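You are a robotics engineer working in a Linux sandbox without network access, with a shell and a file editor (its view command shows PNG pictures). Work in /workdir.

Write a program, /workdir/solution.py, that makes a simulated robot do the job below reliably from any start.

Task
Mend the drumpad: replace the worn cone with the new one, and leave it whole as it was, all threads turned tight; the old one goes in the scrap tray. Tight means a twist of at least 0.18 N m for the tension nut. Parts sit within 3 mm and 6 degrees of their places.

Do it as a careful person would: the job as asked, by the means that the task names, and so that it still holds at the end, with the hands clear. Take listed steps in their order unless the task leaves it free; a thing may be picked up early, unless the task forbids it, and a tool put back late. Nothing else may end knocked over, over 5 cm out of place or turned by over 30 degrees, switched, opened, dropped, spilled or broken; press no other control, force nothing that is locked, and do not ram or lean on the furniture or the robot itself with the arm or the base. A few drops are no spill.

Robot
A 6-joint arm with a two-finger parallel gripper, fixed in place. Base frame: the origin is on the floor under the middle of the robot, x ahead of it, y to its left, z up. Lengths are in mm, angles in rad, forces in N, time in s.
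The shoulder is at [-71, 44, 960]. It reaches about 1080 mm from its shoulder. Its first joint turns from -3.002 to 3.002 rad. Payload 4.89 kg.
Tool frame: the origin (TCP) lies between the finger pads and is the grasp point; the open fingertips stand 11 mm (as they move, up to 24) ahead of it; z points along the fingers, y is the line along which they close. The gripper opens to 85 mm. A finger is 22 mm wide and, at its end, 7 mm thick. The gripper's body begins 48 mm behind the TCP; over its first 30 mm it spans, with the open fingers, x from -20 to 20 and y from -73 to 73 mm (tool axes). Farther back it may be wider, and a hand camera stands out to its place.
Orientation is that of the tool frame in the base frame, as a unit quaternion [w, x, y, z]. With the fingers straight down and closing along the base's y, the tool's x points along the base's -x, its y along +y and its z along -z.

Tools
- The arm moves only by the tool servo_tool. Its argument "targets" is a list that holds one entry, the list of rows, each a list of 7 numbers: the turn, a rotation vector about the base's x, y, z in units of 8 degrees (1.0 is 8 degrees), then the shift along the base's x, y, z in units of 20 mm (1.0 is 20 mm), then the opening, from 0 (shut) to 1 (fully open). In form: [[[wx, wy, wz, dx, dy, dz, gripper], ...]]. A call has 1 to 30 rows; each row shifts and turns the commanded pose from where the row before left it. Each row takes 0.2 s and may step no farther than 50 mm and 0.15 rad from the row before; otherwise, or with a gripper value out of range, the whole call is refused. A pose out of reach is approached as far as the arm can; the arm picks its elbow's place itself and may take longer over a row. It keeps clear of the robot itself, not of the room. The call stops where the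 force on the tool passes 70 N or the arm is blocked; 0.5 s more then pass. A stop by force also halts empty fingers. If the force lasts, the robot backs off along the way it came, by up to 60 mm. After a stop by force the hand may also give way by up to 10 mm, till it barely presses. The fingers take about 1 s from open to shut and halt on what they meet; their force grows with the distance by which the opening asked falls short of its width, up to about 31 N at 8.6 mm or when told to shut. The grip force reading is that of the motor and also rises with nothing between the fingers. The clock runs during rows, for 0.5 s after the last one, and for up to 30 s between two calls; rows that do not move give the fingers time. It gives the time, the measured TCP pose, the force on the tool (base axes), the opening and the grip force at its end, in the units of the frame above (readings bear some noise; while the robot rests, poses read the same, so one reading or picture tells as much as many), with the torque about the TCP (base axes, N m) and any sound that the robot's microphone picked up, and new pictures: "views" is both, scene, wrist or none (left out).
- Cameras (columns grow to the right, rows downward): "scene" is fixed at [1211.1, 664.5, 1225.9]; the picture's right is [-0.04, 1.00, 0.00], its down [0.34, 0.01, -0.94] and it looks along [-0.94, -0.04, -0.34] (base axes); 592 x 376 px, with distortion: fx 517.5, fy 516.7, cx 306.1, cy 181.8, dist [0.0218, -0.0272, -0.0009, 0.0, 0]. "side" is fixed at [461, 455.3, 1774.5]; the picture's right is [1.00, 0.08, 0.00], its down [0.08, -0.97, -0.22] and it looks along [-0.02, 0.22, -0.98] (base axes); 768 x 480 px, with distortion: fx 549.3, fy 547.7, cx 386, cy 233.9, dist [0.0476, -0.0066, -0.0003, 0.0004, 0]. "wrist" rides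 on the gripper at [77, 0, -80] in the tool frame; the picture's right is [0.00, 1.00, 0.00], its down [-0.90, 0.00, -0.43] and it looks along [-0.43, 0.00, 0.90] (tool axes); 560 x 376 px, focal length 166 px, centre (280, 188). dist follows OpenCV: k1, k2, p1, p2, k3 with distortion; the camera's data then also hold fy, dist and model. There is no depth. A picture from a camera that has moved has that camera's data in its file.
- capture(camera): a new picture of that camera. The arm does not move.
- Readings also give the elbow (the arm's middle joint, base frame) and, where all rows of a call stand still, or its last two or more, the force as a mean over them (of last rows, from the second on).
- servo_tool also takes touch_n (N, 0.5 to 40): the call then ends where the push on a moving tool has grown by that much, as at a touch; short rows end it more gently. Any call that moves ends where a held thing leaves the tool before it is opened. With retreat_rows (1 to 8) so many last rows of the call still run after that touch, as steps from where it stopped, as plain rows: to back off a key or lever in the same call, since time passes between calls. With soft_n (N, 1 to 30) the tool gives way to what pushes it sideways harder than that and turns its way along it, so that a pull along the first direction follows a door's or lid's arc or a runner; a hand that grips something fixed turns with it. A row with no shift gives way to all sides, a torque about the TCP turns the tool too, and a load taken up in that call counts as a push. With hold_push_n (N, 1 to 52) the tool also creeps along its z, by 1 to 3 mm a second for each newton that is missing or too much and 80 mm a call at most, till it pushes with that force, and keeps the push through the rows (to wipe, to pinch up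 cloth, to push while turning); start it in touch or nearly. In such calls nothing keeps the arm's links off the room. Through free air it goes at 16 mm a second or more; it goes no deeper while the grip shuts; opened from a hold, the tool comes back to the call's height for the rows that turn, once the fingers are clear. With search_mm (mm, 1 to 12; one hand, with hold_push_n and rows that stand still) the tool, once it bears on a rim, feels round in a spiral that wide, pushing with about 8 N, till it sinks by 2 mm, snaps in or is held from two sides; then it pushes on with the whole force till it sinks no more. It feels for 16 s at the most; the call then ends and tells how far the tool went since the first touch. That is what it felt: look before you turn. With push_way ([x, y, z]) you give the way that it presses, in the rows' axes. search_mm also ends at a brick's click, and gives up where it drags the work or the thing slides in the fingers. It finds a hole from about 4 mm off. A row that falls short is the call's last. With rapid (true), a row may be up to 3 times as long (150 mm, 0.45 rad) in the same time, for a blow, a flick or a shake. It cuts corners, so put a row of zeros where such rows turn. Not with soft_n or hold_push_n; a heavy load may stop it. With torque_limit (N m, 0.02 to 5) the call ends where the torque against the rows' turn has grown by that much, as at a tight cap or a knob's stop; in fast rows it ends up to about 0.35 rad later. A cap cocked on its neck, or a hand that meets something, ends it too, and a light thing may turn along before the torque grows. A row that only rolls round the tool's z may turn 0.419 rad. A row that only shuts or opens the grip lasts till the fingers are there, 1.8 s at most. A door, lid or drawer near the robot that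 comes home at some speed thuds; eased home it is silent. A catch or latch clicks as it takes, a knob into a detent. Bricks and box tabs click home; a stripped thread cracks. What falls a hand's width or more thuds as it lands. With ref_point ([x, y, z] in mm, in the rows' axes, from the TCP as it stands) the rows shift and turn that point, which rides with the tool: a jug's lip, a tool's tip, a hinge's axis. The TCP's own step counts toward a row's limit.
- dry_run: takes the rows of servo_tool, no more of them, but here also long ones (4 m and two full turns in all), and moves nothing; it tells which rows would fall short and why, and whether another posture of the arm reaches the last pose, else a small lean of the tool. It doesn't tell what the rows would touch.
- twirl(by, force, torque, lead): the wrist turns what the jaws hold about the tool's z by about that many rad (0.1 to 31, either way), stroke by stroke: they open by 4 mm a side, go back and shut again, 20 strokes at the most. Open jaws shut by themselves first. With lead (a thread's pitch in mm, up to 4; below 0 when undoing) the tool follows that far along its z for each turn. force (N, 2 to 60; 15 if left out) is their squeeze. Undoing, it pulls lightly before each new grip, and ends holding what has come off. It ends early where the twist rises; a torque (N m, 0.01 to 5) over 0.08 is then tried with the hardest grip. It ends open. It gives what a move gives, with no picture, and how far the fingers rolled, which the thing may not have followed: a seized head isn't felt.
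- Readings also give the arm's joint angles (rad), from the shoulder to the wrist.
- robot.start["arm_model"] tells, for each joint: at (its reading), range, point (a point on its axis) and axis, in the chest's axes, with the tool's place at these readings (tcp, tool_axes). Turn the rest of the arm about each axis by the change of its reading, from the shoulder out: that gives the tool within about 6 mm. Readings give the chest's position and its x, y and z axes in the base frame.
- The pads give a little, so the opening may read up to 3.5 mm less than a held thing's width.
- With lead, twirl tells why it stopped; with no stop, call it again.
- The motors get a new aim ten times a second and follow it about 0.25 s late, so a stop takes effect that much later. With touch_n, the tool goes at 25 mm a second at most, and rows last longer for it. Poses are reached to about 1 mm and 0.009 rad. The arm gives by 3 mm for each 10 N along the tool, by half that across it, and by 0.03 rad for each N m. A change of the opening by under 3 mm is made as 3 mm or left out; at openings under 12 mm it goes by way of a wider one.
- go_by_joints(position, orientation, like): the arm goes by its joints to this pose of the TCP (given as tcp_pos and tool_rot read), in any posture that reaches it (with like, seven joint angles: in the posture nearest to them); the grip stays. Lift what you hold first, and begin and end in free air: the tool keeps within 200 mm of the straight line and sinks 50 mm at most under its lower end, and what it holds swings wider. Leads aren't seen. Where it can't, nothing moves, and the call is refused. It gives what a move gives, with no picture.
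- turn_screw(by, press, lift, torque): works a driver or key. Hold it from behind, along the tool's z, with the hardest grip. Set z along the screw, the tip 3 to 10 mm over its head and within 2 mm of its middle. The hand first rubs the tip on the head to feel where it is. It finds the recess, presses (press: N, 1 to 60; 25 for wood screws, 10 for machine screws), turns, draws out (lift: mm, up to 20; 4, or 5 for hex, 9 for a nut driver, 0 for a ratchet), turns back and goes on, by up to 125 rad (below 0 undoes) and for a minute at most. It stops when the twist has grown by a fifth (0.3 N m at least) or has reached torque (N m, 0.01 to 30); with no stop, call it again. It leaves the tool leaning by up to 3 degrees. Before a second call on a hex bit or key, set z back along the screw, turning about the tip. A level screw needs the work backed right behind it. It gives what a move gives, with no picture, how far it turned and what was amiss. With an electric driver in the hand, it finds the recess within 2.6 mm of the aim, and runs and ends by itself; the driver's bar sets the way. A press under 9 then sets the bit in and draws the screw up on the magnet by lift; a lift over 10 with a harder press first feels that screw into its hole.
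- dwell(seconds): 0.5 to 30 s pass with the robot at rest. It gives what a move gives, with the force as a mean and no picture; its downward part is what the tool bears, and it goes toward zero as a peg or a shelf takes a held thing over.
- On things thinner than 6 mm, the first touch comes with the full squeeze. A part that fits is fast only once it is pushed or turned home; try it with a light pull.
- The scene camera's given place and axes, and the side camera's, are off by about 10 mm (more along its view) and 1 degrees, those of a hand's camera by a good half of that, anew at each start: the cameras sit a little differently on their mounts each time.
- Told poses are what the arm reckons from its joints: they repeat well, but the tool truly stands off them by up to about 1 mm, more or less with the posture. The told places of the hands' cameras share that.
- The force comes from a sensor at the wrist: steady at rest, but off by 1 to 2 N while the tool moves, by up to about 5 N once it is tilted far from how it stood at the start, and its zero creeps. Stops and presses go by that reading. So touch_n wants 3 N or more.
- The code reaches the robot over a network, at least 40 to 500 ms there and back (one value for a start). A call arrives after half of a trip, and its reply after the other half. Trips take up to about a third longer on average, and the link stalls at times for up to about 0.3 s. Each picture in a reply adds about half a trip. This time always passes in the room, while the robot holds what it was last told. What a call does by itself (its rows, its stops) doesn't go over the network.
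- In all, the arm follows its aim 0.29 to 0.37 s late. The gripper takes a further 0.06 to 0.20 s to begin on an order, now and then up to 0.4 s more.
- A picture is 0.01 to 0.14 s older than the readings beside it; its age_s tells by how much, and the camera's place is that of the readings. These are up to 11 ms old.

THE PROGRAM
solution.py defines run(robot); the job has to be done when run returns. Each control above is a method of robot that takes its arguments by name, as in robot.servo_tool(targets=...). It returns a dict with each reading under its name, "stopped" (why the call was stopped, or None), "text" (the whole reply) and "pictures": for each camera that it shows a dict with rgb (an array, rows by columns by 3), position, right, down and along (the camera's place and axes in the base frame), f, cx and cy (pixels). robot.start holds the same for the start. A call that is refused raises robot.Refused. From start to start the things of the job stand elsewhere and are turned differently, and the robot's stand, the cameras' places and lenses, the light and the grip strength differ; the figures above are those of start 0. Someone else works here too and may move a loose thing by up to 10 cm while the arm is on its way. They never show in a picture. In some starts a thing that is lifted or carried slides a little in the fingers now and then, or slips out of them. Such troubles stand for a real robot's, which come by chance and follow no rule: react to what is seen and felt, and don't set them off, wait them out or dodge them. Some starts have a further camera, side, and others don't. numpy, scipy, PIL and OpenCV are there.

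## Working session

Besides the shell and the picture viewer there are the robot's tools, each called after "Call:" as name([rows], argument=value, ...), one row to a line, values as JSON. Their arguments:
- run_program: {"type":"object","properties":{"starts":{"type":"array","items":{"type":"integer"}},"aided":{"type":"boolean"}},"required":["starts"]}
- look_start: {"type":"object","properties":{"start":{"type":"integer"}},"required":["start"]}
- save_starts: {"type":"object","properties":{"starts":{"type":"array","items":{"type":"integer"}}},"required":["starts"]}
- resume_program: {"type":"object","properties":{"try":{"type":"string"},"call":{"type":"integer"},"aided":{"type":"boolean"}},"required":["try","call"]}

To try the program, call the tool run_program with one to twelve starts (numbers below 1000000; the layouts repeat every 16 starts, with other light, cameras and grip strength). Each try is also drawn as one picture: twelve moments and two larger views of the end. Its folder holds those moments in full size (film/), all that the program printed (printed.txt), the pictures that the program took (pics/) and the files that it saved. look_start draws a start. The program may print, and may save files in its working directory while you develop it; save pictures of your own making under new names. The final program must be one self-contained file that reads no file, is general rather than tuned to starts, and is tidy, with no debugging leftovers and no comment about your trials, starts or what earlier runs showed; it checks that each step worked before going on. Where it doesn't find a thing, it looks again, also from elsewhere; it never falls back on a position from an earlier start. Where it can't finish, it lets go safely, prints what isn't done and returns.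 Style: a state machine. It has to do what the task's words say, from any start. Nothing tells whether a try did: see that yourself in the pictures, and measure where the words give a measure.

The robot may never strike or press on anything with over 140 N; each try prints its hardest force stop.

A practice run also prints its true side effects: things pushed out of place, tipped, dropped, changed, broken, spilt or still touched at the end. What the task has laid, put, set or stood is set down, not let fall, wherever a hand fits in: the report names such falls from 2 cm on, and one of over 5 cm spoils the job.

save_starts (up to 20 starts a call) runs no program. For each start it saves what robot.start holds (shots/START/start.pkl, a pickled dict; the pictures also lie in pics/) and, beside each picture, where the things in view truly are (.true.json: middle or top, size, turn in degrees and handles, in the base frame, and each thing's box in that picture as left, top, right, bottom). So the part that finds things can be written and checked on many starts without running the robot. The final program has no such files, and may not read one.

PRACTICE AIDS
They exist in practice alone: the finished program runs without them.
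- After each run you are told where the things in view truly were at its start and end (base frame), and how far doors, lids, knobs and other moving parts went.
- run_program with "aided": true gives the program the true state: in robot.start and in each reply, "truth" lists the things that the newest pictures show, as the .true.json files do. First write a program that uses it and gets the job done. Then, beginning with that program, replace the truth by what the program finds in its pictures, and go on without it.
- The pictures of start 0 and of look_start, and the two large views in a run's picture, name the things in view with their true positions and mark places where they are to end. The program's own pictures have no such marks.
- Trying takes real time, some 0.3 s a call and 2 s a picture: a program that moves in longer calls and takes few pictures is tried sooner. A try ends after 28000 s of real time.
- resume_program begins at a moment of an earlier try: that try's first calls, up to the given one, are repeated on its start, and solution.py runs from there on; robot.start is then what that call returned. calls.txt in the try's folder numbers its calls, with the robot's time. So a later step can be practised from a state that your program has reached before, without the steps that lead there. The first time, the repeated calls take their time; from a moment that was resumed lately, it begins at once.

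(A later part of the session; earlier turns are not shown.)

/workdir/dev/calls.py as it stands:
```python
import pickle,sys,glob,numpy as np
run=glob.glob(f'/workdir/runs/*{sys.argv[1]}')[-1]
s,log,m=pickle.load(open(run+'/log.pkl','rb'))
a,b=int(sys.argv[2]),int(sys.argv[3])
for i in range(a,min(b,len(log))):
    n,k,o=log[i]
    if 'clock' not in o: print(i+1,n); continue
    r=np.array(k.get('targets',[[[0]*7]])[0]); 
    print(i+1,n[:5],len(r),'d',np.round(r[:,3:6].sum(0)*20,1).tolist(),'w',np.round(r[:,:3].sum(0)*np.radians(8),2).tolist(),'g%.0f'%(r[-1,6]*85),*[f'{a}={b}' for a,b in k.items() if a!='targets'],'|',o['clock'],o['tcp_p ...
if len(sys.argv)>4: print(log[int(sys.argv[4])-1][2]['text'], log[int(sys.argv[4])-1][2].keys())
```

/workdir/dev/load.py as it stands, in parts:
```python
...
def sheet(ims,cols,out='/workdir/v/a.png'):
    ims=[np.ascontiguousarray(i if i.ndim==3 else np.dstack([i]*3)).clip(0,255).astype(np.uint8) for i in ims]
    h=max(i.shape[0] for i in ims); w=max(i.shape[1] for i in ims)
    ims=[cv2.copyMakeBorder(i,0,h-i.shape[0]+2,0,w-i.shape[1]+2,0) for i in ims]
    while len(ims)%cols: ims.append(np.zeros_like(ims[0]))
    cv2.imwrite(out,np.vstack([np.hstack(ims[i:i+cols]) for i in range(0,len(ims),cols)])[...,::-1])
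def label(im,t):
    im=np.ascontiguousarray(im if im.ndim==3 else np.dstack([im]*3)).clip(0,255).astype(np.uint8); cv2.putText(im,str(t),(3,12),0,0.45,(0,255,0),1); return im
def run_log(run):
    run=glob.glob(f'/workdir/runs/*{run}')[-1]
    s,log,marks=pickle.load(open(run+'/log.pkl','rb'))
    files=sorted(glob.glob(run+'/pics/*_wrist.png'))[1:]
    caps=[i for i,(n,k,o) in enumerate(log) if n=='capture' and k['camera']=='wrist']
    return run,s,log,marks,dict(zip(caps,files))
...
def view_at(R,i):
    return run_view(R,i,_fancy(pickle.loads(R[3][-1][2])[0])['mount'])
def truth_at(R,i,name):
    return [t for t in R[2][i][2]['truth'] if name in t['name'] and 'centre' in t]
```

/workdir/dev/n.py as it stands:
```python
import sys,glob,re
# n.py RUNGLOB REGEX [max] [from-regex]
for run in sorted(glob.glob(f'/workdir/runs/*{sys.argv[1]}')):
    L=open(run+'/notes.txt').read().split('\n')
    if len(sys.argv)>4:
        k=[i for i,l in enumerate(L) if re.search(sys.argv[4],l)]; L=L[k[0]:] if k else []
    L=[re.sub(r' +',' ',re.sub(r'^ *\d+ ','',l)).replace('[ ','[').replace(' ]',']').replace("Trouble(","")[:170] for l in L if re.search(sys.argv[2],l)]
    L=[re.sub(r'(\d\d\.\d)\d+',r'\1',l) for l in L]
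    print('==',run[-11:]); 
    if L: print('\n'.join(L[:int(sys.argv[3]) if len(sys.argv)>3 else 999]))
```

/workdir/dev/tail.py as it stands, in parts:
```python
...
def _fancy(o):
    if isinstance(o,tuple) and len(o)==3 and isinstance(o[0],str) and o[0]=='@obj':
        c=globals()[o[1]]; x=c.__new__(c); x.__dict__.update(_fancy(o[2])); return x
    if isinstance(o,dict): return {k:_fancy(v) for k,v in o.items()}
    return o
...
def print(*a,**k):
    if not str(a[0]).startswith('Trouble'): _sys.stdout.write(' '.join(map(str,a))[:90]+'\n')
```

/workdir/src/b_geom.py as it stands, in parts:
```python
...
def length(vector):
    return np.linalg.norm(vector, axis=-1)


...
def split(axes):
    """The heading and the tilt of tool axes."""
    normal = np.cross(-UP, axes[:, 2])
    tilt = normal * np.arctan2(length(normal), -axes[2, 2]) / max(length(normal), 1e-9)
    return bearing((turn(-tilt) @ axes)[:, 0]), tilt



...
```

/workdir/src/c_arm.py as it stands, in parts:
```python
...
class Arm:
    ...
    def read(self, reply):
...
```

Call:
run_program(starts=[96,97,98,99,100,101,102,103,104,105,106,107], aided=true)

```text
start 96: the program ran to its end; ended at 865 s after 345 calls; force stops 0; side effects: none; picture: runs/018_start96/film.png
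truly, at the start (base frame, mm): new cone middle [273.0, 581.0, 758.0], turned 146.0 degrees; mesh head middle [435.0, 717.0, 800.0], turned 45.0 degrees; drum hoop middle [427.0, 725.0, 806.0], turned 45.0 degrees; tension nut middle [365.0, 788.0, 817.0], turned 45.0 degrees; tension nut middle [410.0, 620.0, 817.0], turned 45.0 degrees; tension nut middle [532.0, 743.0, 817.0], turned 45.0 degrees; scrap tray top [411.0, 542.0, 744.0], turned 21.0 degrees
truly, at the end (base frame, mm): new cone middle [436.0, 718.0, 779.0], turned 140.0 degrees; mesh head middle [435.0, 716.0, 800.0], turned 45.0 degrees; drum hoop middle [427.0, 724.0, 806.0], turned 45.0 degrees; tension nut middle [365.0, 788.0, 817.0], turned -144.0 degrees; tension nut middle [410.0, 620.0, 817.0], turned -37.0 degrees; tension nut middle [532.0, 743.0, 817.0], turned -135.0 degrees; worn cone middle [415.0, 542.0, 762.0], turned 55.0 degrees; scrap tray top [411.0, 542.0, 744.0], turned 21.0 degrees; scrap tray middle [411.0, 542.0, 755.0], turned 21.0 degrees; leaflet middle [252.0, 911.0, 873.0], turned 49.0 degrees
The drumpad is mended.

start 97: the program ran to its end; ended at 1193 s after 541 calls; force stops 0; side effects: pad cone worn on the floor; pad cone worn was dropped, not set down; picture: runs/018_start97/film.png
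truly, at the start (base frame, mm): new cone middle [805.0, 383.0, 758.0], turned 97.0 degrees; mesh head middle [865.0, 299.0, 800.0], turned 0.0 degrees; drum hoop middle [865.0, 310.0, 806.0], turned 0.0 degrees; tension nut middle [865.0, 399.0, 817.0], turned 0.0 degrees; tension nut middle [778.0, 249.0, 817.0], turned 0.0 degrees; tension nut middle [952.0, 249.0, 817.0], turned 0.0 degrees; scrap tray top [707.0, 295.0, 744.0], turned -95.0 degrees
truly, at the end (base frame, mm): new cone middle [865.0, 299.0, 779.0], turned 142.0 degrees; mesh head middle [864.0, 298.0, 800.0], turned 0.0 degrees; drum hoop middle [865.0, 309.0, 806.0], turned 0.0 degrees; tension nut middle [736.0, 398.0, 757.0], turned 123.0 degrees; tension nut middle [776.0, 179.0, 757.0], turned 31.0 degrees; tension nut middle [996.0, 298.0, 757.0], turned 9.0 degrees; scrap tray top [707.0, 295.0, 744.0], turned -95.0 degrees; scrap tray middle [707.0, 295.0, 755.0], turned -95.0 degrees
The worn cone is nowhere to be seen.
The worn cone is nowhere to be seen.
The worn cone is nowhere to be seen.
Not done: third nut: put aside; third nut: start nut; second nut: start nut; first nut: st

start 98: the program ran to its end; ended at 485 s after 200 calls; force stops 0; side effects: none; picture: runs/018_start98/film.png
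truly, at the start (base frame, mm): new cone middle [531.0, 594.0, 758.0], turned -108.0 degrees; mesh head middle [400.0, 682.0, 800.0], turned 45.0 degrees; drum hoop middle [392.0, 690.0, 806.0], turned 45.0 degrees; tension nut middle [330.0, 752.0, 817.0], turned 45.0 degrees; tension nut middle [374.0, 585.0, 817.0], turned 45.0 degrees; tension nut middle [497.0, 708.0, 817.0], turned 45.0 degrees; scrap tray top [298.0, 585.0, 744.0], turned -55.0 degrees
truly, at the end (base frame, mm): new cone middle [531.0, 594.0, 758.0], turned -108.0 degrees; mesh head middle [400.0, 682.0, 800.0], turned 125.0 degrees; drum hoop middle [508.0, 835.0, 750.0], turned 87.0 degrees; tension nut middle [260.0, 681.0, 757.0], turned 125.0 degrees; tension nut middle [409.0, 531.0, 757.0], turned 87.0 degrees; tension nut middle [550.0, 672.0, 757.0], turned 146.0 degrees; scrap tray top [298.0, 585.0, 744.0], turned -55.0 degrees; leaflet middle [195.0, 833.0, 873.0], turned 45.0 degrees; scrap tray middle [298.0, 585.0, 755.0], turned -55.0 degrees
The head is nowhere to be seen.
The head is nowhere to be seen.
The head is nowhere to be seen.
Not done: worn cone: scrap cone; new cone: seat cone; head: fit head; third nut: start nut

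start 99: the program crashed; ended at 534 s after 226 calls; force stops 0; side effects: pad cone worn is still touched; picture: runs/018_start99/film.png
truly, at the start (base frame, mm): new cone middle [182.0, 789.0, 758.0], turned 122.0 degrees; mesh head middle [365.0, 788.0, 800.0], turned 45.0 degrees; drum hoop middle [357.0, 796.0, 806.0], turned 45.0 degrees; tension nut middle [294.0, 858.0, 817.0], turned 45.0 degrees; tension nut middle [339.0, 691.0, 817.0], turned 45.0 degrees; tension nut middle [461.0, 814.0, 817.0], turned 45.0 degrees; scrap tray top [276.0, 625.0, 744.0], turned 171.0 degrees
truly, at the end (base frame, mm): new cone middle [365.0, 788.0, 779.0], turned 111.0 degrees; mesh head middle [364.0, 786.0, 800.0], turned 45.0 degrees; drum hoop middle [357.0, 795.0, 806.0], turned 45.0 degrees; tension nut middle [245.0, 847.0, 757.0], turned 111.0 degrees; tension nut middle [395.0, 637.0, 757.0], turned 88.0 degrees; tension nut middle [138.0, 695.0, 751.0], turned 124.0 degrees; worn cone middle [292.0, 627.0, 762.0], turned 118.0 degrees; scrap tray top [288.0, 626.0, 744.0], turned 171.0 degrees; scrap tray middle [288.0, 626.0, 755.0], turned 171.0 degrees; leaflet middle [138.0, 952.0, 873.0], turned 48.0 degrees
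Traceback (most recent call last):
  File "solution.py", line 1688, in run
    job.work(*RESUME[:1]) if RESUME else job.work()
                                         ~~~~~~~~^^
  File "solution.py", line 1633, in work
    state = getattr(self, state)()
  File "solution.py", line 1682, in wrapped
    if name!='choose': marks.append((name,len(rec.log),snapshot(job))); note('>',name,job.errands[0][0] if job.errands else '')
                                                       ~~~~~~~~^^^^^
  File "solution.py", line 1666, in snapshot
    return pickle.dumps((_plain(d),None,{k:v for k,v in job.arm.__dict__.items() if k not in('robot','reply')}))
           ~~~~~~~~~~~~^^^^^^^^^^^^^^^^^^^^^^^^^^^^^^^^^^^^^^^^^^^^^^^^^^^^^^^^^^^^^^^^^^^^^^^^^^^^^^^^^^^^^^^^^
_pickle.PicklingError: Can't pickle <class '<run_path>.Nut'>: import of module '<run_path>' failed

start 100: the program ran to its end; ended at 1029 s after 453 calls; force stops 0; side effects: none; picture: runs/018_start100/film.png
truly, at the start (base frame, mm): new cone middle [94.0, 673.0, 758.0], turned 68.0 degrees; mesh head middle [330.0, 752.0, 800.0], turned 45.0 degrees; drum hoop middle [322.0, 760.0, 806.0], turned 45.0 degrees; tension nut middle [259.0, 823.0, 817.0], turned 45.0 degrees; tension nut middle [304.0, 656.0, 817.0], turned 45.0 degrees; tension nut middle [426.0, 778.0, 817.0], turned 45.0 degrees; scrap tray top [231.0, 645.0, 744.0], turned 12.0 degrees
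truly, at the end (base frame, mm): new cone middle [330.0, 753.0, 779.0], turned 141.0 degrees; mesh head middle [329.0, 752.0, 800.0], turned 45.0 degrees; drum hoop middle [322.0, 761.0, 806.0], turned 45.0 degrees; tension nut middle [259.0, 823.0, 817.0], turned -157.0 degrees; tension nut middle [304.0, 656.0, 817.0], turned -161.0 degrees; tension nut middle [426.0, 778.0, 817.0], turned -152.0 degrees; worn cone middle [231.0, 645.0, 762.0], turned 13.0 degrees; scrap tray top [231.0, 645.0, 744.0], turned 12.0 degrees; scrap tray middle [231.0, 645.0, 755.0], turned 12.0 degrees; leaflet middle [118.0, 922.0, 873.0], turned 44.0 degrees
The second nut is nowhere to be seen.
The drumpad is mended.

start 101: the program ran to its end; ended at 909 s after 357 calls; force stops 0; side effects: none; picture: runs/018_start101/film.png
truly, at the start (base frame, mm): new cone middle [105.0, 609.0, 758.0], turned 37.0 degrees; mesh head middle [294.0, 717.0, 800.0], turned 45.0 degrees; drum hoop middle [286.0, 725.0, 806.0], turned 45.0 degrees; tension nut middle [223.0, 788.0, 817.0], turned 45.0 degrees; tension nut middle [268.0, 620.0, 817.0], turned 45.0 degrees; tension nut middle [391.0, 743.0, 817.0], turned 45.0 degrees; scrap tray top [225.0, 548.0, 744.0], turned 139.0 degrees; scrap tray middle [225.0, 548.0, 755.0], turned 139.0 degrees
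truly, at the end (base frame, mm): new cone middle [295.0, 717.0, 779.0], turned 77.0 degrees; mesh head middle [294.0, 716.0, 800.0], turned 45.0 degrees; drum hoop middle [287.0, 725.0, 806.0], turned 45.0 degrees; tension nut middle [223.0, 788.0, 817.0], turned -146.0 degrees; tension nut middle [268.0, 620.0, 817.0], turned -140.0 degrees; tension nut middle [391.0, 743.0, 817.0], turned -161.0 degrees; worn cone middle [226.0, 546.0, 762.0], turned 26.0 degrees; scrap tray top [225.0, 548.0, 744.0], turned 139.0 degrees; scrap tray middle [225.0, 548.0, 755.0], turned 139.0 degrees; leaflet middle [96.0, 892.0, 873.0], turned 49.0 degrees
The drumpad is mended.

start 102: the program ran to its end; ended at 2219 s after 1033 calls; force stops 0; side effects: none; picture: runs/018_start102/film.png
truly, at the start (base frame, mm): new cone middle [113.0, 553.0, 758.0], turned 103.0 degrees; mesh head middle [294.0, 717.0, 800.0], turned 45.0 degrees; drum hoop middle [286.0, 725.0, 806.0], turned 45.0 degrees; tension nut middle [223.0, 788.0, 817.0], turned 45.0 degrees; tension nut middle [268.0, 620.0, 817.0], turned 45.0 degrees; tension nut middle [391.0, 743.0, 817.0], turned 45.0 degrees; scrap tray top [263.0, 534.0, 744.0], turned -53.0 degrees; scrap tray middle [263.0, 534.0, 755.0], turned -53.0 degrees; leaflet middle [111.0, 882.0, 873.0], turned 42.0 degrees
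truly, at the end (base frame, mm): new cone middle [295.0, 717.0, 779.0], turned 61.0 degrees; mesh head middle [295.0, 716.0, 800.0], turned 43.0 degrees; drum hoop middle [287.0, 725.0, 806.0], turned 45.0 degrees; tension nut middle [223.0, 788.0, 817.0], turned 29.0 degrees; tension nut middle [268.0, 620.0, 817.0], turned -33.0 degrees; tension nut middle [391.0, 743.0, 817.0], turned -24.0 degrees; worn cone middle [264.0, 533.0, 762.0], turned -58.0 degrees; scrap tray top [263.0, 534.0, 744.0], turned -53.0 degrees; scrap tray middle [263.0, 534.0, 755.0], turned -53.0 degrees; leaflet middle [111.0, 882.0, 873.0], turned 42.0 degrees
The first nut is nowhere to be seen.
The first nut is nowhere to be seen.
The first nut is nowhere to be seen.
The first nut is nowhere to be seen.
The first nut is nowhere to be seen.
The drumpad is mended.

start 103: the program ran to its end; ended at 829 s after 354 calls; force stops 0; side effects: none; picture: runs/018_start103/film.png
truly, at the start (base frame, mm): new cone middle [242.0, 654.0, 758.0], turned 168.0 degrees; mesh head middle [365.0, 788.0, 800.0], turned 45.0 degrees; drum hoop middle [357.0, 796.0, 806.0], turned 45.0 degrees; tension nut middle [294.0, 858.0, 817.0], turned 45.0 degrees; tension nut middle [339.0, 691.0, 817.0], turned 45.0 degrees; tension nut middle [461.0, 814.0, 817.0], turned 45.0 degrees; scrap tray top [372.0, 638.0, 744.0], turned -51.0 degrees
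truly, at the end (base frame, mm): new cone middle [365.0, 788.0, 779.0], turned 169.0 degrees; mesh head middle [364.0, 787.0, 800.0], turned 45.0 degrees; drum hoop middle [357.0, 796.0, 806.0], turned 45.0 degrees; tension nut middle [294.0, 858.0, 817.0], turned -5.0 degrees; tension nut middle [339.0, 691.0, 817.0], turned -144.0 degrees; tension nut middle [461.0, 814.0, 817.0], turned -142.0 degrees; worn cone middle [372.0, 637.0, 762.0], turned -12.0 degrees; scrap tray top [372.0, 638.0, 744.0], turned -51.0 degrees; scrap tray middle [372.0, 638.0, 755.0], turned -51.0 degrees; leaflet middle [183.0, 932.0, 873.0], turned 46.0 degrees
The drumpad is mended.

start 104: the program ran to its end; ended at 501 s after 207 calls; force stops 0; side effects: none; picture: runs/018_start104/film.png
truly, at the start (base frame, mm): new cone middle [296.0, 629.0, 758.0], turned 159.0 degrees; mesh head middle [436.0, 646.0, 800.0], turned 45.0 degrees; drum hoop middle [428.0, 654.0, 806.0], turned 45.0 degrees; tension nut middle [365.0, 717.0, 817.0], turned 45.0 degrees; tension nut middle [410.0, 550.0, 817.0], turned 45.0 degrees; tension nut middle [532.0, 672.0, 817.0], turned 45.0 degrees; scrap tray top [404.0, 473.0, 744.0], turned -104.0 degrees
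truly, at the end (base frame, mm): new cone middle [296.0, 629.0, 758.0], turned 159.0 degrees; mesh head middle [581.0, 754.0, 748.0], turned 8.0 degrees; drum hoop middle [583.0, 794.0, 762.0], turned -19.0 degrees; tension nut middle [314.0, 556.0, 757.0], turned 174.0 degrees; tension nut middle [295.0, 487.0, 757.0], turned 169.0 degrees; tension nut middle [585.0, 637.0, 757.0], turned 147.0 degrees; worn cone middle [436.0, 646.0, 779.0], turned 45.0 degrees; scrap tray top [404.0, 473.0, 744.0], turned -104.0 degrees; leaflet middle [221.0, 794.0, 873.0], turned 44.0 degrees; scrap tray middle [404.0, 473.0, 755.0], turned -104.0 degrees
The head is nowhere to be seen.
The head is nowhere to be seen.
The head is nowhere to be seen.
Not done: worn cone: scrap cone; new cone: seat cone; head: fit head; third nut: start nut

start 105: the program ran to its end; ended at 808 s after 344 calls; force stops 1, the hardest at 84 N; side effects: none; picture: runs/018_start105/film.png
truly, at the start (base frame, mm): new cone middle [245.0, 582.0, 758.0], turned -89.0 degrees; mesh head middle [435.0, 717.0, 800.0], turned 45.0 degrees; drum hoop middle [427.0, 725.0, 806.0], turned 45.0 degrees; tension nut middle [365.0, 788.0, 817.0], turned 45.0 degrees; tension nut middle [410.0, 620.0, 817.0], turned 45.0 degrees; tension nut middle [532.0, 743.0, 817.0], turned 45.0 degrees; scrap tray top [374.0, 482.0, 744.0], turned 40.0 degrees
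truly, at the end (base frame, mm): new cone middle [435.0, 717.0, 779.0], turned -147.0 degrees; mesh head middle [435.0, 716.0, 800.0], turned 45.0 degrees; drum hoop middle [428.0, 725.0, 806.0], turned 45.0 degrees; tension nut middle [365.0, 788.0, 817.0], turned -146.0 degrees; tension nut middle [410.0, 620.0, 817.0], turned -158.0 degrees; tension nut middle [532.0, 743.0, 817.0], turned 168.0 degrees; worn cone middle [374.0, 482.0, 762.0], turned -16.0 degrees; scrap tray top [374.0, 482.0, 744.0], turned 40.0 degrees; scrap tray middle [374.0, 482.0, 755.0], turned 40.0 degrees; leaflet middle [199.0, 861.0, 873.0], turned 40.0 degrees
The drumpad is mended.

start 106: the program crashed; ended at 1765 s after 788 calls; force stops 0; side effects: pad cone worn is still touched; picture: runs/018_start106/film.png
truly, at the start (base frame, mm): new cone middle [483.0, 805.0, 758.0], turned 89.0 degrees; mesh head middle [330.0, 823.0, 800.0], turned 45.0 degrees; drum hoop middle [322.0, 831.0, 806.0], turned 45.0 degrees; tension nut middle [259.0, 894.0, 817.0], turned 45.0 degrees; tension nut middle [304.0, 726.0, 817.0], turned 45.0 degrees; tension nut middle [426.0, 849.0, 817.0], turned 45.0 degrees; scrap tray top [266.0, 615.0, 744.0], turned 26.0 degrees; scrap tray middle [266.0, 615.0, 755.0], turned 26.0 degrees
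truly, at the end (base frame, mm): new cone middle [329.0, 823.0, 779.0], turned 93.0 degrees; mesh head middle [330.0, 822.0, 800.0], turned 43.0 degrees; drum hoop middle [321.0, 831.0, 806.0], turned 45.0 degrees; tension nut middle [190.0, 793.0, 757.0], turned -50.0 degrees; tension nut middle [229.0, 722.0, 757.0], turned 172.0 degrees; tension nut middle [410.0, 684.0, 757.0], turned 100.0 degrees; worn cone middle [278.0, 608.0, 762.0], turned -45.0 degrees; scrap tray top [272.0, 610.0, 744.0], turned 26.0 degrees; scrap tray middle [272.0, 610.0, 755.0], turned 26.0 degrees; leaflet middle [185.0, 1013.0, 873.0], turned 44.0 degrees
The third nut is nowhere to be seen.
The third nut is nowhere to be seen.
Traceback (most recent call last):
  File "solution.py", line 1688, in run
    job.work(*RESUME[:1]) if RESUME else job.work()
                                         ~~~~~~~~^^
  File "solution.py", line 1633, in work
    state = getattr(self, state)()
  File "solution.py", line 1682, in wrapped
    if name!='choose': marks.append((name,len(rec.log),snapshot(job))); note('>',name,job.errands[0][0] if job.errands else '')
                                                       ~~~~~~~~^^^^^
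  File "solution.py", line 1666, in snapshot
    return pickle.dumps((_plain(d),None,{k:v for k,v in job.arm.__dict__.items() if k not in('robot','reply')}))
           ~~~~~~~~~~~~^^^^^^^^^^^^^^^^^^^^^^^^^^^^^^^^^^^^^^^^^^^^^^^^^^^^^^^^^^^^^^^^^^^^^^^^^^^^^^^^^^^^^^^^^
_pickle.PicklingError: Can't pickle <class '<run_path>.Nut'>: import of module '<run_path>' failed

start 107: the program ran to its end; ended at 842 s after 329 calls; force stops 0; side effects: none; picture: runs/018_start107/film.png
truly, at the start (base frame, mm): new cone middle [183.0, 721.0, 758.0], turned -37.0 degrees; mesh head middle [294.0, 717.0, 800.0], turned 45.0 degrees; drum hoop middle [286.0, 725.0, 806.0], turned 45.0 degrees; tension nut middle [223.0, 788.0, 817.0], turned 45.0 degrees; tension nut middle [268.0, 620.0, 817.0], turned 45.0 degrees; tension nut middle [391.0, 743.0, 817.0], turned 45.0 degrees; scrap tray top [182.0, 571.0, 744.0], turned -146.0 degrees; scrap tray middle [182.0, 571.0, 755.0], turned -146.0 degrees; leaflet middle [58.0, 836.0, 873.0], turned 46.0 degrees
truly, at the end (base frame, mm): new cone middle [294.0, 718.0, 779.0], turned 6.0 degrees; mesh head middle [293.0, 716.0, 800.0], turned 45.0 degrees; drum hoop middle [286.0, 725.0, 806.0], turned 45.0 degrees; tension nut middle [223.0, 788.0, 817.0], turned -114.0 degrees; tension nut middle [268.0, 620.0, 817.0], turned -158.0 degrees; tension nut middle [391.0, 743.0, 817.0], turned -163.0 degrees; worn cone middle [184.0, 572.0, 762.0], turned 14.0 degrees; scrap tray top [182.0, 571.0, 744.0], turned -146.0 degrees; scrap tray middle [182.0, 571.0, 755.0], turned -146.0 degrees; leaflet middle [58.0, 836.0, 873.0], turned 46.0 degrees
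The drumpad is mended.
```

```bash
cd /workdir && python dev/n.py '018*' '!!' 14 | cut -c1-150
```

```text
== 18_start100
#251 !!! drive_nut Traceback (most recent call last):
== 18_start101
== 18_start102
#210 !! fit_head 'the head is not clearly seen in the hand')
#359 !! start_nut 'a move ended early: stopped in row 5: the held thing left the tool; the commanded pose is now the measured one')
#468 !! take_piece 'the hand has no room at the first nut')
#581 !! take_piece 'the hand has no room at the first nut')
#800 !! take_piece 'the hand has no room at the first nut')
#951 !! put_aside 'a move ended early: stopped in row 24: the held thing left the tool; the commanded pose is now the measured one')
== 18_start103
== 18_start104
== 18_start105
#247 !! drive_nut 'a move ended early: stopped in row 1: the force on the tool passed its limit at 84 N (the readings are from after the stop); the co
== 18_start106
#309 !! fit_head 'the hoop does not go on')
#327 !! take_head 'the head is not clearly seen in the hand')
#387 !! fit_head 'the hoop does not go on')
#437 !! fit_head 'the hoop does not go on')
#494 !! fit_head 'the hoop does not go on')
#561 !! take_head 'the head is not clearly seen in the hand')
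#675 !! start_nut 'a move ended early: stopped in row 4: the held thing left the tool; the commanded pose is now the measured one')
#788 !! take_piece 'the grip on the third nut reads 0.0 mm')
== 18_start107
== 018_start96
== 018_start97
#278 !! put_aside 'the worn cone has been moved')
#407 !! search 'a move ended early: stopped in row 13: the held thing left the tool; the commanded pose is now the measured one')
== 018_start98
#132 !! take_head 'the head is not clearly seen in the hand')
== 018_start99
#202 !! take_piece 'the grip on the third nut reads 24.1 mm')
#226 !! take_piece 'the grip on the third nut reads 0.0 mm')
```

```bash
cd /workdir && grep -A25 '!!! drive_nut' runs/018_start100/notes.txt | cut -c1-150 | head -30; python dev/n.py 018*97 '.' 22 'start_nut|take_piece third' | cut -c1-150
```

```text
 582 #251 !!! drive_nut Traceback (most recent call last):
  File "solution.py", line 1683, in wrapped
    try: return f()
                ~^^
  File "solution.py", line 1443, in drive_nut
    self.reach_nut(name, lean, low)
    ~~~~~~~~~~~~~~^^^^^^^^^^^^^^^^^
  File "solution.py", line 1382, in reach_nut
    arm.roll(wrist - arm.wrist, place[2] - arm.aim[2], first=[arm.grip_row(TURNING_OPENING)])
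    ~~~~~~~~^^^^^^^^^^^^^^^^^^^^^^^^^^^^^^^^^^^^^^^^^^^^^^^^^^^^^^^^^^^^^^^^^^^^^^^^^^^^^^^^^
  File "solution.py", line 255, in roll
    return self.send([*first] + [self.row(UP * rise / count, -UP * angle / count)] * count, **options)
           ~~~~~~~~~^^^^^^^^^^^^^^^^^^^^^^^^^^^^^^^^^^^^^^^^^^^^^^^^^^^^^^^^^^^^^^^^^^^^^^^^^^^^^^^^^^
  File "solution.py", line 185, in send
    self.read(self.robot.servo_tool(targets=[part.tolist()], **options))
              ~~~~~~~~~~~~~~~~~~~~~^^^^^^^^^^^^^^^^^^^^^^^^^^^^^^^^^^^^
  File "solution.py", line 1651, in call
    o=f(**k)
           ~~~~~~~~~~~~^^
Refused: row 2 steps farther than a row can; nothing moved

 582 #251 > recover second nut
== 018_start97
#260 > take_piece third nut
#260 grip third nut 7.912 0.28 0.0
#262 confirm third nut 1 [-3. 3.75 0.] 0.062
#262 > search third nut
#266 lead third nut [707.6 286.1 756.8] 1.571 0.162
#272 close [710.3 294.4 756.8] 1.571 -0.624 0.194
#272 > take_piece third nut
#272 grip third nut -9.622 -0.0 1.571
#276 > put_aside third nut
#276 aside third nut [-169.9 -110.0] 1.571 -0.002
#278 intruder worn cone
#278 !! put_aside 'the worn cone has been moved')
#278 > recover third nut
#280 > search third nut
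#284 lead worn cone [756.1 118.6 754.0] 2.15 0.146
#290 close [765.3 110.9 757.5] 1.571 -4.682 0.11
#290 lead worn cone [745.1 193.1 754.0] 2.15 0.131
#296 close [751.1 210.1 754.0] 2.15 1.077 0.096
#300 lead worn cone [558.1 298.1 757.5] 1.571 0.175
#306 close [552.3 306.1 757.5] 1.571 -3.172 0.151
#306 lead worn cone [575.1 243.6 754.0] 2.15 0.173
#312 close [579.3 245.1 757.5] 1.571 0.0 0.095
```

```bash
cd /workdir && python dev/n.py 018*98 '.' 14 'make_room' | cut -c1-150; python dev/n.py 018*104 '.' 16 'make_room' | cut -c1-150
```

```text
== 018_start98
#120 > make_room head
#120 head aside [190.9 20.8] []
#120 > take_head head
#122 head seen [-0.132 0.209 0.516] -0.004 1.0 [1.819]
#132 held head [2.307 0.035 -7.667] [-0.113 -0.028 0.001] [-0.098 -0.03 0.03] 0.175 [0.395]
#132 !! take_head 'the head is not clearly seen in the hand')
#132 > recover head
#134 > park_head head
#140 down head True [0.122 -0.321 -9.43] 5.6
#143 head seen [1.737 -7.067 -0.164] -0.121 0.0 [0.746]
#143 > search worn cone
#147 lead head [392.1 657.7 747.5] 0.028 0.227
#147 lead head [519.2 834.7 743.7] 0.02 0.014
#151 lead head [403.9 711.3 752.2] 0.011 0.261
== 18_start104
#129 > make_room head
#129 head aside [197.9 -0.027] []
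#129 > take_head head
#131 head seen [0.202 0.01 0.347] 0.001 1.0 [1.639]
#136 held head [-0.85 0.552 -3.092] [-0.057 -0.014 0.] [-0.02 0.029 0.08] 1.0 [1.178]
#138 held head [-0.249 0.122 0.01] [0. 0. 0.] [0.001 -0. -0.057] 1.0 [1.273]
#138 > park_head head
#141 down head True [-0.339 -0.132 8.059] 5.6
#144 head seen [2.342 -0.725 -0.215] 6.235 0.023 [0.732]
#144 > search worn cone
#148 lead head [580.3 779.9 749.8] 0.076 0.112
#148 lead head [574.7 786.9 748.7] 0.0 -1.0
#152 lead head [580.3 755.5 748.9] 0.006 0.781
#158 close [577.7 780.0 751.7] 0.071 1.256 0.117
#158 lead head [582.2 781.7 747.6] 0.011 0.096
#162 lead head [580.4 755.2 749.7] 0.008 1.0
```

```bash
cd /workdir && python dev/calls.py 018*98 122 141 | cut -c1-175; echo; python dev/calls.py 018*104 131 143 | cut -c1-175
```

```text
123 servo 1 d [0.1, 0.3, -7.7] w [0.0, 0.0, -0.0] g30 | 321.1 [340.9, 624.5, 842.8] F [-0.7, -0.1, 0.4] T -0.01 w 29.5 0.1 q6 -1.40  
124 servo 1 d [0.4, 0.1, -0.1] w [0.0, 0.0, -0.0] g30 | 322.0 [341.2, 625.3, 842.5] F [-0.5, -0.3, 0.1] T 0.01 w 29.5 0.1 q6 -1.41  
125 servo 1 d [0.2, -0.3, 0.1] w [0.0, -0.0, -0.0] g30 | 323.0 [341.3, 625.2, 842.6] F [-0.3, -0.4, 0.2] T 0.01 w 29.5 0.0 q6 -1.41  
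126 servo 1 d [0.2, -0.2, 0.0] w [0.0, -0.0, -0.0] g30 | 324.0 [342.0, 624.2, 842.5] F [0.0, -0.6, -0.4] T 0.0 w 29.5 0.1 q6 -1.41  
127 servo 4 d [0.0, 0.0, -15.9] w [0.0, 0.0, 0.0] g30 touch_n=6.0 | 325.5 [342.1, 624.1, 827.1] F [-0.4, -0.5, -0.3] T 0.0 w 29.5 0.0 q6 -1.41  
128 servo 1 d [-0.2, 0.3, -0.2] w [-0.0, 0.0, -0.0] g30 | 326.5 [341.5, 625.2, 826.1] F [-0.8, -0.3, -0.2] T 0.0 w 29.5 0.0 q6 -1.40  
129 servo 1 d [0.1, -0.2, 0.2] w [-0.0, 0.0, -0.0] g30 | 327.4 [341.7, 625.1, 826.4] F [-1.3, -0.8, 0.2] T -0.03 w 29.5 0.0 q6 -1.41  
130 servo 1 d [0.0, 0.0, 0.0] w [0.0, 0.0, 0.0] g0 | 333.2 [341.7, 624.8, 826.3] F [-1.3, -2.0, -0.4] T -0.2 w 9.5 32.8 q6 -1.40  
131 servo 13 d [0.0, 0.0, 36.1] w [0.0, 0.0, 0.0] g0 touch_n=14.0 | 336.6 [341.7, 624.5, 863.0] F [-0.7, -0.6, 0.2] T -0.02 w 5.6 31.6 q6 -1.40  
132 capture
133 servo 2 d [0.0, 0.0, 0.0] w [0.0, 0.0, 0.0] g0 | 338.2 [341.5, 624.6, 862.7] F [-0.5, -0.6, 0.6] T -0.02 w 5.6 31.6 q6 -1.40  
134 servo 8 d [0.0, 0.0, 28.0] w [0.0, 0.0, 0.0] g0 touch_n=15.0 | 340.6 [341.9, 624.5, 890.8] F [-0.5, -0.2, -1.4] T -0.02 w 5.6 31.3 q6 -1.40  
135 servo 13 d [199.2, 128.4, -86.9] w [-0.0, 0.0, 1.05] g0 | 344.0 [540.7, 752.8, 803.9] F [0.0, -0.9, -1.2] T -0.01 w 5.6 31.1 q6 -2.55  
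136 servo 1 d [0.1, 0.2, -8.0] w [0.0, 0.0, 0.0] g0 | 345.0 [541.0, 752.8, 796.3] F [-0.5, -0.7, -0.8] T 0.02 w 5.6 31.5 q6 -2.54  
137 servo 1 d [-0.0, 0.2, -0.2] w [0.0, 0.0, 0.0] g0 | 345.9 [540.9, 752.8, 796.5] F [-0.4, -0.9, -1.0] T 0.02 w 5.6 31.5 q6 -2.54  
138 servo 1 d [0.0, 0.2, -0.3] w [0.0, 0.0, 0.0] g0 | 346.9 [541.2, 753.7, 796.2] F [-0.5, -0.3, -1.2] T -0.01 w 5.6 31.6 q6 -2.56  
139 servo 1 d [-0.1, -0.2, -0.1] w [-0.0, -0.0, -0.0] g0 | 347.9 [541.4, 753.6, 795.4] F [-0.7, 0.0, -1.5] T 0.0 w 5.6 31.8 q6 -2.55  
140 servo 30 d [0.0, 0.0, -35.8] w [0.0, 0.0, 0.0] g0 touch_n=3.5 | 354.3 [541.1, 752.9, 764.4] F [-0.2, 0.4, 1.2] T -0.04 w 5.6 31.7 q6 -2.55 stopped in row 29: the force on 
141 servo 1 d [0.0, 0.0, 0.0] w [0.0, 0.0, 0.0] g30 | 355.7 [540.9, 753.0, 764.4] F [-0.5, -0.5, 0.3] T 0.0 w 30.1 0.1 q6 -2.55  

132 servo 1 d [0.6, 0.1, -7.9] w [0.0, 0.0, 0.0] g30 | 336.1 [377.2, 589.2, 843.4] F [0.1, 0.3, 1.1] T -0.03 w 30.4 0.0 q6 -1.49  
133 servo 4 d [0.0, 0.0, -16.2] w [0.0, 0.0, 0.0] g30 touch_n=6.0 | 337.7 [377.4, 589.1, 827.4] F [0.1, 0.5, -0.2] T -0.03 w 30.4 0.0 q6 -1.49  
134 servo 1 d [0.0, 0.0, 0.0] w [0.0, 0.0, 0.0] g0 | 343.5 [377.4, 588.9, 827.2] F [0.0, -0.8, -0.2] T -0.19 w 9.6 33.8 q6 -1.48  
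135 servo 12 d [0.0, 0.0, 35.8] w [0.0, 0.0, 0.0] g0 touch_n=14.0 | 346.7 [377.0, 589.1, 862.7] F [-0.2, 1.4, -2.0] T -0.07 w 9.6 34.0 q6 -1.49  
136 capture
137 servo 2 d [-4.4, 3.5, 6.5] w [0.02, -0.03, -0.08] g0 | 348.4 [372.3, 593.0, 869.0] F [0.3, 0.6, -1.5] T -0.03 w 9.6 33.5 q6 -1.39  
138 capture
139 servo 15 d [119.7, 194.8, -64.1] w [-0.0, -0.0, -0.73] g0 | 352.8 [492.5, 787.6, 804.8] F [0.7, 0.1, -0.9] T -0.05 w 9.6 34.1 q6 -0.62  
140 servo 1 d [-0.1, -0.0, -7.9] w [-0.0, -0.0, 0.0] g0 | 353.8 [492.2, 787.3, 797.1] F [0.0, 0.7, -1.5] T -0.04 w 9.6 33.6 q6 -0.62  
141 servo 30 d [0.0, 0.0, -36.0] w [0.0, 0.0, 0.0] g0 touch_n=3.5 | 357.1 [492.0, 787.4, 783.2] F [0.2, -0.1, -0.3] T -0.06 w 5.6 32.7 q6 -0.62 stopped in row 13: the force on
142 servo 1 d [0.0, 0.0, 0.0] w [0.0, 0.0, 0.0] g30 | 358.4 [492.3, 787.4, 783.7] F [0.0, 0.2, -0.4] T -0.04 w 30.0 0.0 q6 -0.62  
143 servo 2 d [0.0, 0.0, 30.0] w [-0.0, 0.0, 0.0] g30 | 359.6 [492.2, 787.3, 813.5] F [-0.3, 1.0, -1.0] T -0.04 w 30.0 0.1 q6 -0.62  
```

```bash
cd /workdir && cat > /tmp/a.py <<'E'
exec(open('/workdir/dev/load.py').read())
ims=[]
for run,idx in (('018*98',(121,131,142)),('018*104',(135,137,143))):
    R=run_log(run)
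    for i in idx:
        v=view_at(R,i); ims.append(label(v.rgb,f'{run} {i}')); print(run,i,[(t['name'],t['centre'],t['tilt'],t['yaw']) for t in R[2][i][2]['truth'] if 'head' in t['name'] or 'hoop' in t['name']])
sheet(ims,3)
E
python /tmp/a.py
```

```text
018*98 121 [('mesh head', [400.0, 682.0, 800.0], 0, 45.0), ('drum hoop', [392.0, 690.0, 806.0], 0, 45.0)]
018*98 131 [('mesh head', [400.0, 682.0, 801.0], 0, 125.0), ('drum hoop', [395.0, 694.0, 850.0], 9, 28.0)]
018*98 142 [('mesh head', [400.0, 682.0, 800.0], 0, 125.0), ('drum hoop', [508.0, 835.0, 750.0], 0, 87.0)]
018*104 135 [('mesh head', [434.0, 646.0, 833.0], 3, 46.0), ('drum hoop', [427.0, 655.0, 838.0], 3, 46.0)]
018*104 137 [('mesh head', [434.0, 646.0, 842.0], 1, 41.0), ('drum hoop', [428.0, 655.0, 847.0], 1, 41.0)]
018*104 143 [('mesh head', [581.0, 754.0, 748.0], 0, 8.0), ('drum hoop', [583.0, 794.0, 762.0], 8, -19.0)]
```

View /workdir/v/a.png

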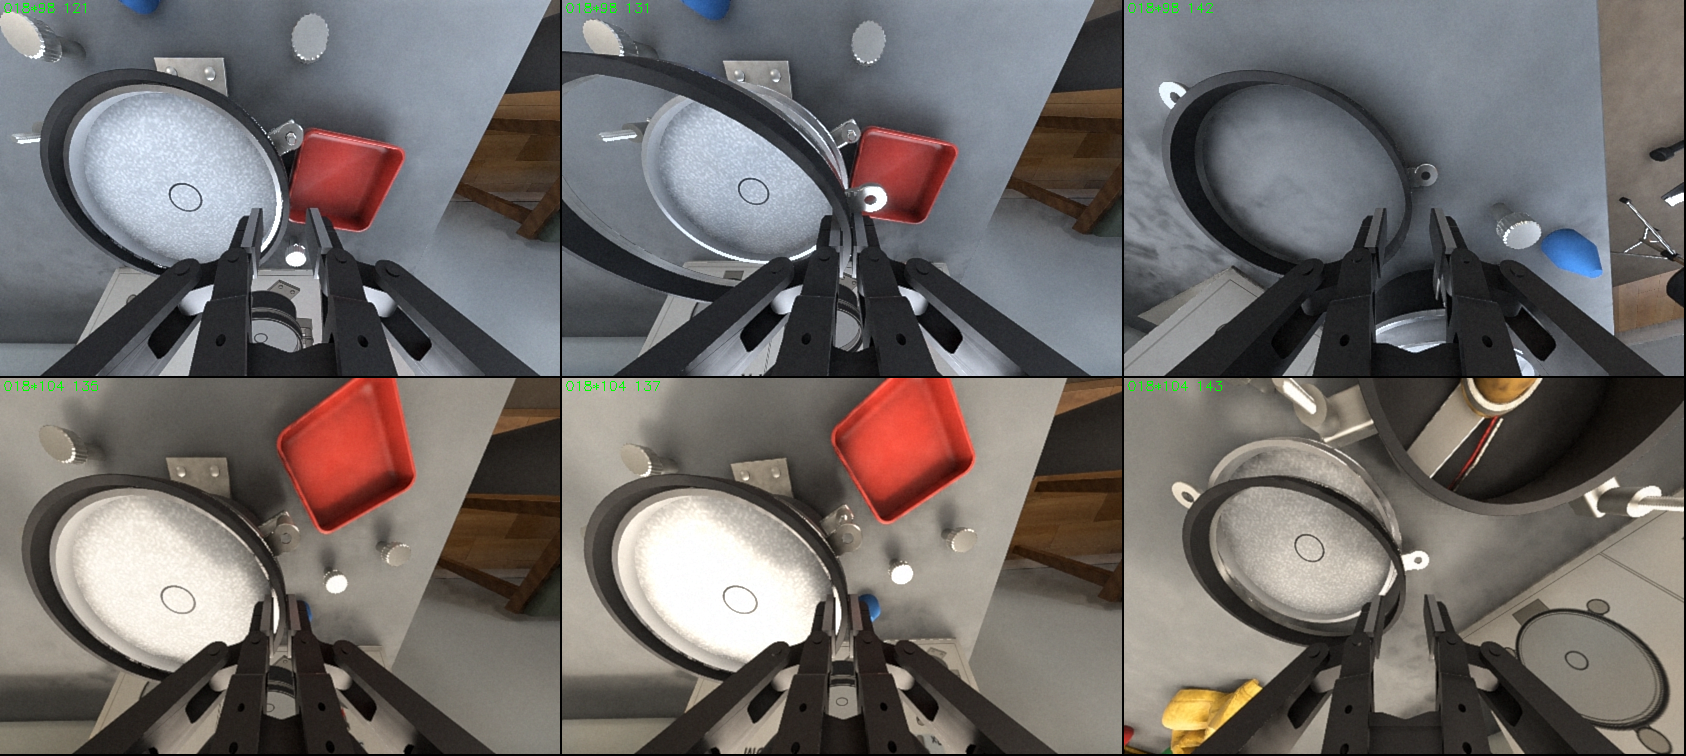

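```bash
cd /workdir && cat > /tmp/a.py <<'E'
import glob,pickle,numpy as np,re
for f in sorted(glob.glob('/workdir/runs/*/log.pkl')):
    run=f.split('/')[-2]
    if run.startswith('017'): continue
    try: s,log,m=pickle.load(open(f,'rb'))
    except Exception as e: continue
    out=[];held=None;t0=0
    for i,(n,k,o) in enumerate(log):
        if n!='servo_tool': continue
        w,ff=o['width'],o['finger_force']; g=k['targets'][0][-1][6]*85; z=o['tcp_pos'][2]
        if held is None:
            if ff>2 and w>3 and g<w: held=dict(w=w,z=z,t=o['clock'],lift=None,kind='H' if w<12 else 'n' if g<1 else 'c',T=o['wrist_torque'][2],i=i)
            continue
        if held['lift'] is None and z>held['z']+10: held['lift']=o['clock']
        if g>held['w']+2:
            if held['lift']: out.append(held['kind'])
            held=None
        elif abs(w-held['w'])>1.9 or 'left the tool' in (o['stopped'] or ''):
            out.append('[%s#%d %.0fs z%.0f w%.1f]'%(held['kind'].upper(),i+1,o['clock']-(held['lift'] or o['clock']),z-740,w)); held=None if w<3 or ff<2 else dict(held,w=w,kind='x')
    if out: print(run[:3],run[9:],''.join(out))
E
python /tmp/a.py | cut -c1-200
```

```text
013 0 nnnHc
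013 5 nnnHccHn
015 49 nnnHccHnnn
015 50 nnn
015 51 nnnHccHnnn
015 54 nnn
015 55 nnnHccHnnn
015 56 nnnHc[C#171 0s z52 w28.0]
015 57 nnnHccHnnn
015 59 nnnHccHnn
015 60 nnnHccH
015 61 nnnHccHnnn
015 62 nn[N#116 3s z151 w0.0]
016 74 nnn[C#173 0s z43 w28.8][C#193 0s z42 w29.7]xHc[C#246 0s z42 w28.4]xHnnn
016 79 nnnHccHnnn
018 100 nnnHccHnnn
018 101 nnnHccHnnn
018 102 nnnHccHHHnn[N#359 1s z141 w0.0]n[N#951 6s z81 w0.0]nn
018 103 nnnHccHnnn
018 104 nnn[H#141 10s z43 w5.6]x
018 105 nnnHccHnnn
018 106 nnncHccHHHHHHHHHH[N#675 2s z140 w0.0]
018 107 nnnHccHnnn
018 96 nnnHccHnnn
018 97 nnnHccH[N#407 257s z150 w0.0]
018 98 nnn[H#131 0s z123 w5.6]x
018 99 nnnHccH
```

```bash
cd /workdir && python dev/n.py 018*102 'lead|close|!!|nowhere|confirm first|grip' 70 '#359' | cut -c1-110 | awk '{printf "%s | ", $0; if (NR%2==0) print ""}'; echo; cat > /tmp/a.py <<'E'
exec(open('/workdir/dev/load.py').read())
import sys
for run,name in (('018*102','nut'),('018*97','nut'),('018*99','nut'),('018*106','nut'),('018*100','nut')):
    R=run_log(run); last=set()
    b=_fancy(pickle.loads(R[3][-1][2])[0])['bench']
    for i in R[4]:
        now={(tuple(np.round((np.array(t['centre'][:2])-b.centre)@b.frame/4)*4+0),t['centre'][2],t['tilt']) for t in truth_at(R,i,name) if abs(length(np.array(t['centre'][:2])-b.centre)-100)>3 and length(np.array(t['centre'])-R[2][i][2]['pictures']['wrist']['position'])>125}
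        new=now-last; last|=now
        if new: print(run,i+1,[(int(a[0]),int(a[1]),int(z),t) for a,z,t in new])
E
python /tmp/a.py
```

```text
== 18_start102 | #359 !! start_nut 'a move ended early: stopped in row 5: the held thing left the tool; the commanded pose is n | 
#366 lead first nut [260.6 533.8 762.] 3.142 0.217 | #372 close [260.4 537.6 762.] 3.142 0.0 0.157 | 
#372 lead first nut [292.6 899.6 753.3] 1.571 0.191 | #378 close [297.9 909.3 751.5] 1.33 -2.326 0.132 | 
#382 lead first nut [304.9 915.3 751.5] 1.33 0.224 | #388 close [296.6 929.6 751.5] 1.33 -0.845 0.144 | 
#388 lead first nut [261.6 539.1 762.] 0.0 0.216 | #394 close [260.1 537.3 762.] 3.142 0.0 0.162 | 
#398 lead first nut [315.4 498.1 753.3] 1.571 0.181 | #404 close [305.9 498.1 751.5] 1.33 -0.062 0.137 | 
#404 lead first nut [260.9 536.6 762.] 3.142 0.179 | #410 close [259.9 537.3 762.] 3.142 0.0 0.153 | 
#414 lead first nut [259.9 527.3 757.3] 1.571 0.218 | #420 close [263.1 528.3 757.3] 1.571 -0.292 0.156 | 
#420 lead first nut [113.6 646.1 751.5] 1.33 0.177 | #426 close [125.4 637.1 751.5] 1.33 -3.919 0.091 | 
#430 lead first nut [289.4 896.1 753.3] 1.571 0.253 | #436 close [273.6 881.1 753.3] 1.571 -0.494 0.118 | 
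#436 lead first nut [259.4 531.1 762.] 3.142 0.231 | #442 close [260.4 537.3 762.] 3.142 0.0 0.168 | 
#446 lead first nut [299.1 526.6 755.5] 1.33 0.227 | #452 close [297.9 530.6 755.5] 1.33 -0.947 0.108 | 
#452 lead first nut [233.9 767.8 811.1] 1.33 0.189 | #458 close [224.4 782.6 811.1] 1.33 -3.937 0.13 | 
#462 lead first nut [234.4 519.3 755.5] 1.33 0.22 | #468 close [232.9 517.3 755.5] 1.33 -4.251 0.177 | 
#468 !! take_piece 'the hand has no room at the first nut') | #475 lead first nut [300.6 522.3 755.5] 1.33 0.172 | 
#481 close [303.4 525.6 755.5] 1.33 -1.147 0.107 | #481 lead first nut [231.4 761.6 812.9] 1.571 0.171 | 
#487 close [225.6 776.3 812.9] 1.571 1.017 0.112 | #491 lead first nut [307.4 916.8 751.5] 1.33 0.219 | 
#497 close [300.4 932.6 751.5] 1.33 -0.825 0.156 | #497 lead first nut [261.6 538.3 762.] 0.0 0.211 | 
#503 close [260.1 537.1 762.] 3.142 0.0 0.168 | #507 lead first nut [264.1 533.6 757.3] 1.571 0.182 | 
#513 close [259.6 537.3 762.] 3.142 0.0 0.154 | #513 lead first nut [272.6 476.6 751.5] 1.33 0.173 | 
#519 close [278.4 468.3 758.] 3.142 0.0 0.148 | #523 lead first nut [260.1 527.6 757.3] 1.571 0.228 | 
#529 close [262.6 529.1 757.3] 1.571 -0.262 0.163 | #529 lead first nut [76.9 640.8 753.3] 1.571 0.177 | 
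#535 close [76.4 639.3 753.3] 1.571 -0.855 0.099 | #539 lead first nut [293.4 710.1 817.6] 3.142 0.213 | 
#545 close [296.6 714.1 817.6] 3.142 0.0 0.154 | #545 lead first nut [259.6 536.3 762.] 3.142 0.174 | 
#551 close [260.1 536.8 762.] 3.142 0.0 0.156 | #555 lead first nut [298.9 526.8 755.5] 1.33 0.233 | 
#561 close [297.9 531.1 755.5] 1.33 -0.917 0.113 | #561 lead first nut [233.4 766.8 811.1] 1.33 0.194 | 
#567 close [224.1 781.8 811.1] 1.33 -4.027 0.125 | #571 lead first nut [234.4 519.6 755.5] 1.33 0.207 | 
#577 close [233.1 517.1 755.5] 1.33 -4.281 0.176 | #581 confirm first nut 2 [3.375 -0.75 0.] 0.131 | 
#581 !! take_piece 'the hand has no room at the first nut') | #588 lead first nut [270.4 515.6 762.] 0.0 0.19 | 
#594 close [263.4 530.1 757.3] 1.571 -0.222 0.163 | #594 lead first nut [231.6 761.8 812.9] 1.571 0.171 | 
#600 close [229.1 775.6 811.1] 1.33 -1.007 0.105 | #604 lead first nut [262.4 537.1 762.] 3.142 0.223 | 
#610 close [260.4 537.6 762.] 3.142 0.0 0.155 | #610 lead first nut [307.9 917.3 751.5] 1.33 0.216 | 
#616 close [295.9 928.8 751.5] 1.33 -0.825 0.127 | #620 lead first nut [264.4 533.1 757.3] 1.571 0.183 | 
#626 close [263.1 529.3 757.3] 1.571 -0.162 0.166 | #626 lead first nut [275.9 473.8 751.5] 1.33 0.167 | 
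#632 close [279.9 467.3 758.] 3.142 0.0 0.151 | #636 lead first nut [260.1 527.3 757.3] 1.571 0.197 | 
#642 close [263.1 529.8 757.3] 1.571 -0.262 0.162 | 
018*102 45 [(-112, 84, 787, 0)]
018*102 50 [(-112, 84, 757, 0)]
018*102 75 [(-144, 0, 786, 0)]
018*102 80 [(-140, 0, 757, 0)]
018*102 105 [(100, -112, 786, 0)]
018*102 110 [(100, -112, 757, 0)]
018*102 364 [(-100, 140, 757, 180)]
018*102 935 [(-120, 92, 785, 180)]
018*102 941 [(-120, 92, 757, 180)]
018*102 956 [(-192, 96, 751, 76)]
018*102 974 [(-176, 92, 786, 0)]
018*102 982 [(-176, 92, 757, 0)]
018*97 57 [(-128, 100, 786, 0)]
018*97 65 [(-128, 100, 757, 0)]
018*97 96 [(-88, -120, 780, 0)]
018*97 104 [(-88, -120, 757, 0)]
018*97 177 [(132, 0, 757, 0)]
018*99 45 [(-44, 128, 786, 0)]
018*99 50 [(-44, 128, 757, 0)]
018*99 74 [(-84, -128, 787, 0)]
018*99 82 [(-84, -128, 757, 0)]
018*99 106 [(-148, 64, 786, 0)]
018*99 112 [(-148, 64, 757, 0)]
018*99 188 [(-224, 96, 751, 79)]
018*99 190 [(-228, 96, 751, 77)]
018*106 77 [(-120, 76, 757, 0)]
018*106 99 [(-144, 0, 786, 0)]
018*106 104 [(-144, 0, 757, 0)]
018*106 166 [(-76, -132, 757, 0)]
018*106 591 [(-40, -156, 757, 180)]
018*100 42 [(-84, 112, 786, 1)]
018*100 50 [(-84, 112, 757, 0)]
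018*100 82 [(-92, -120, 787, 0)]
018*100 87 [(-92, -120, 757, 0)]
018*100 109 [(84, -128, 786, 0)]
018*100 117 [(84, -128, 757, 0)]
```

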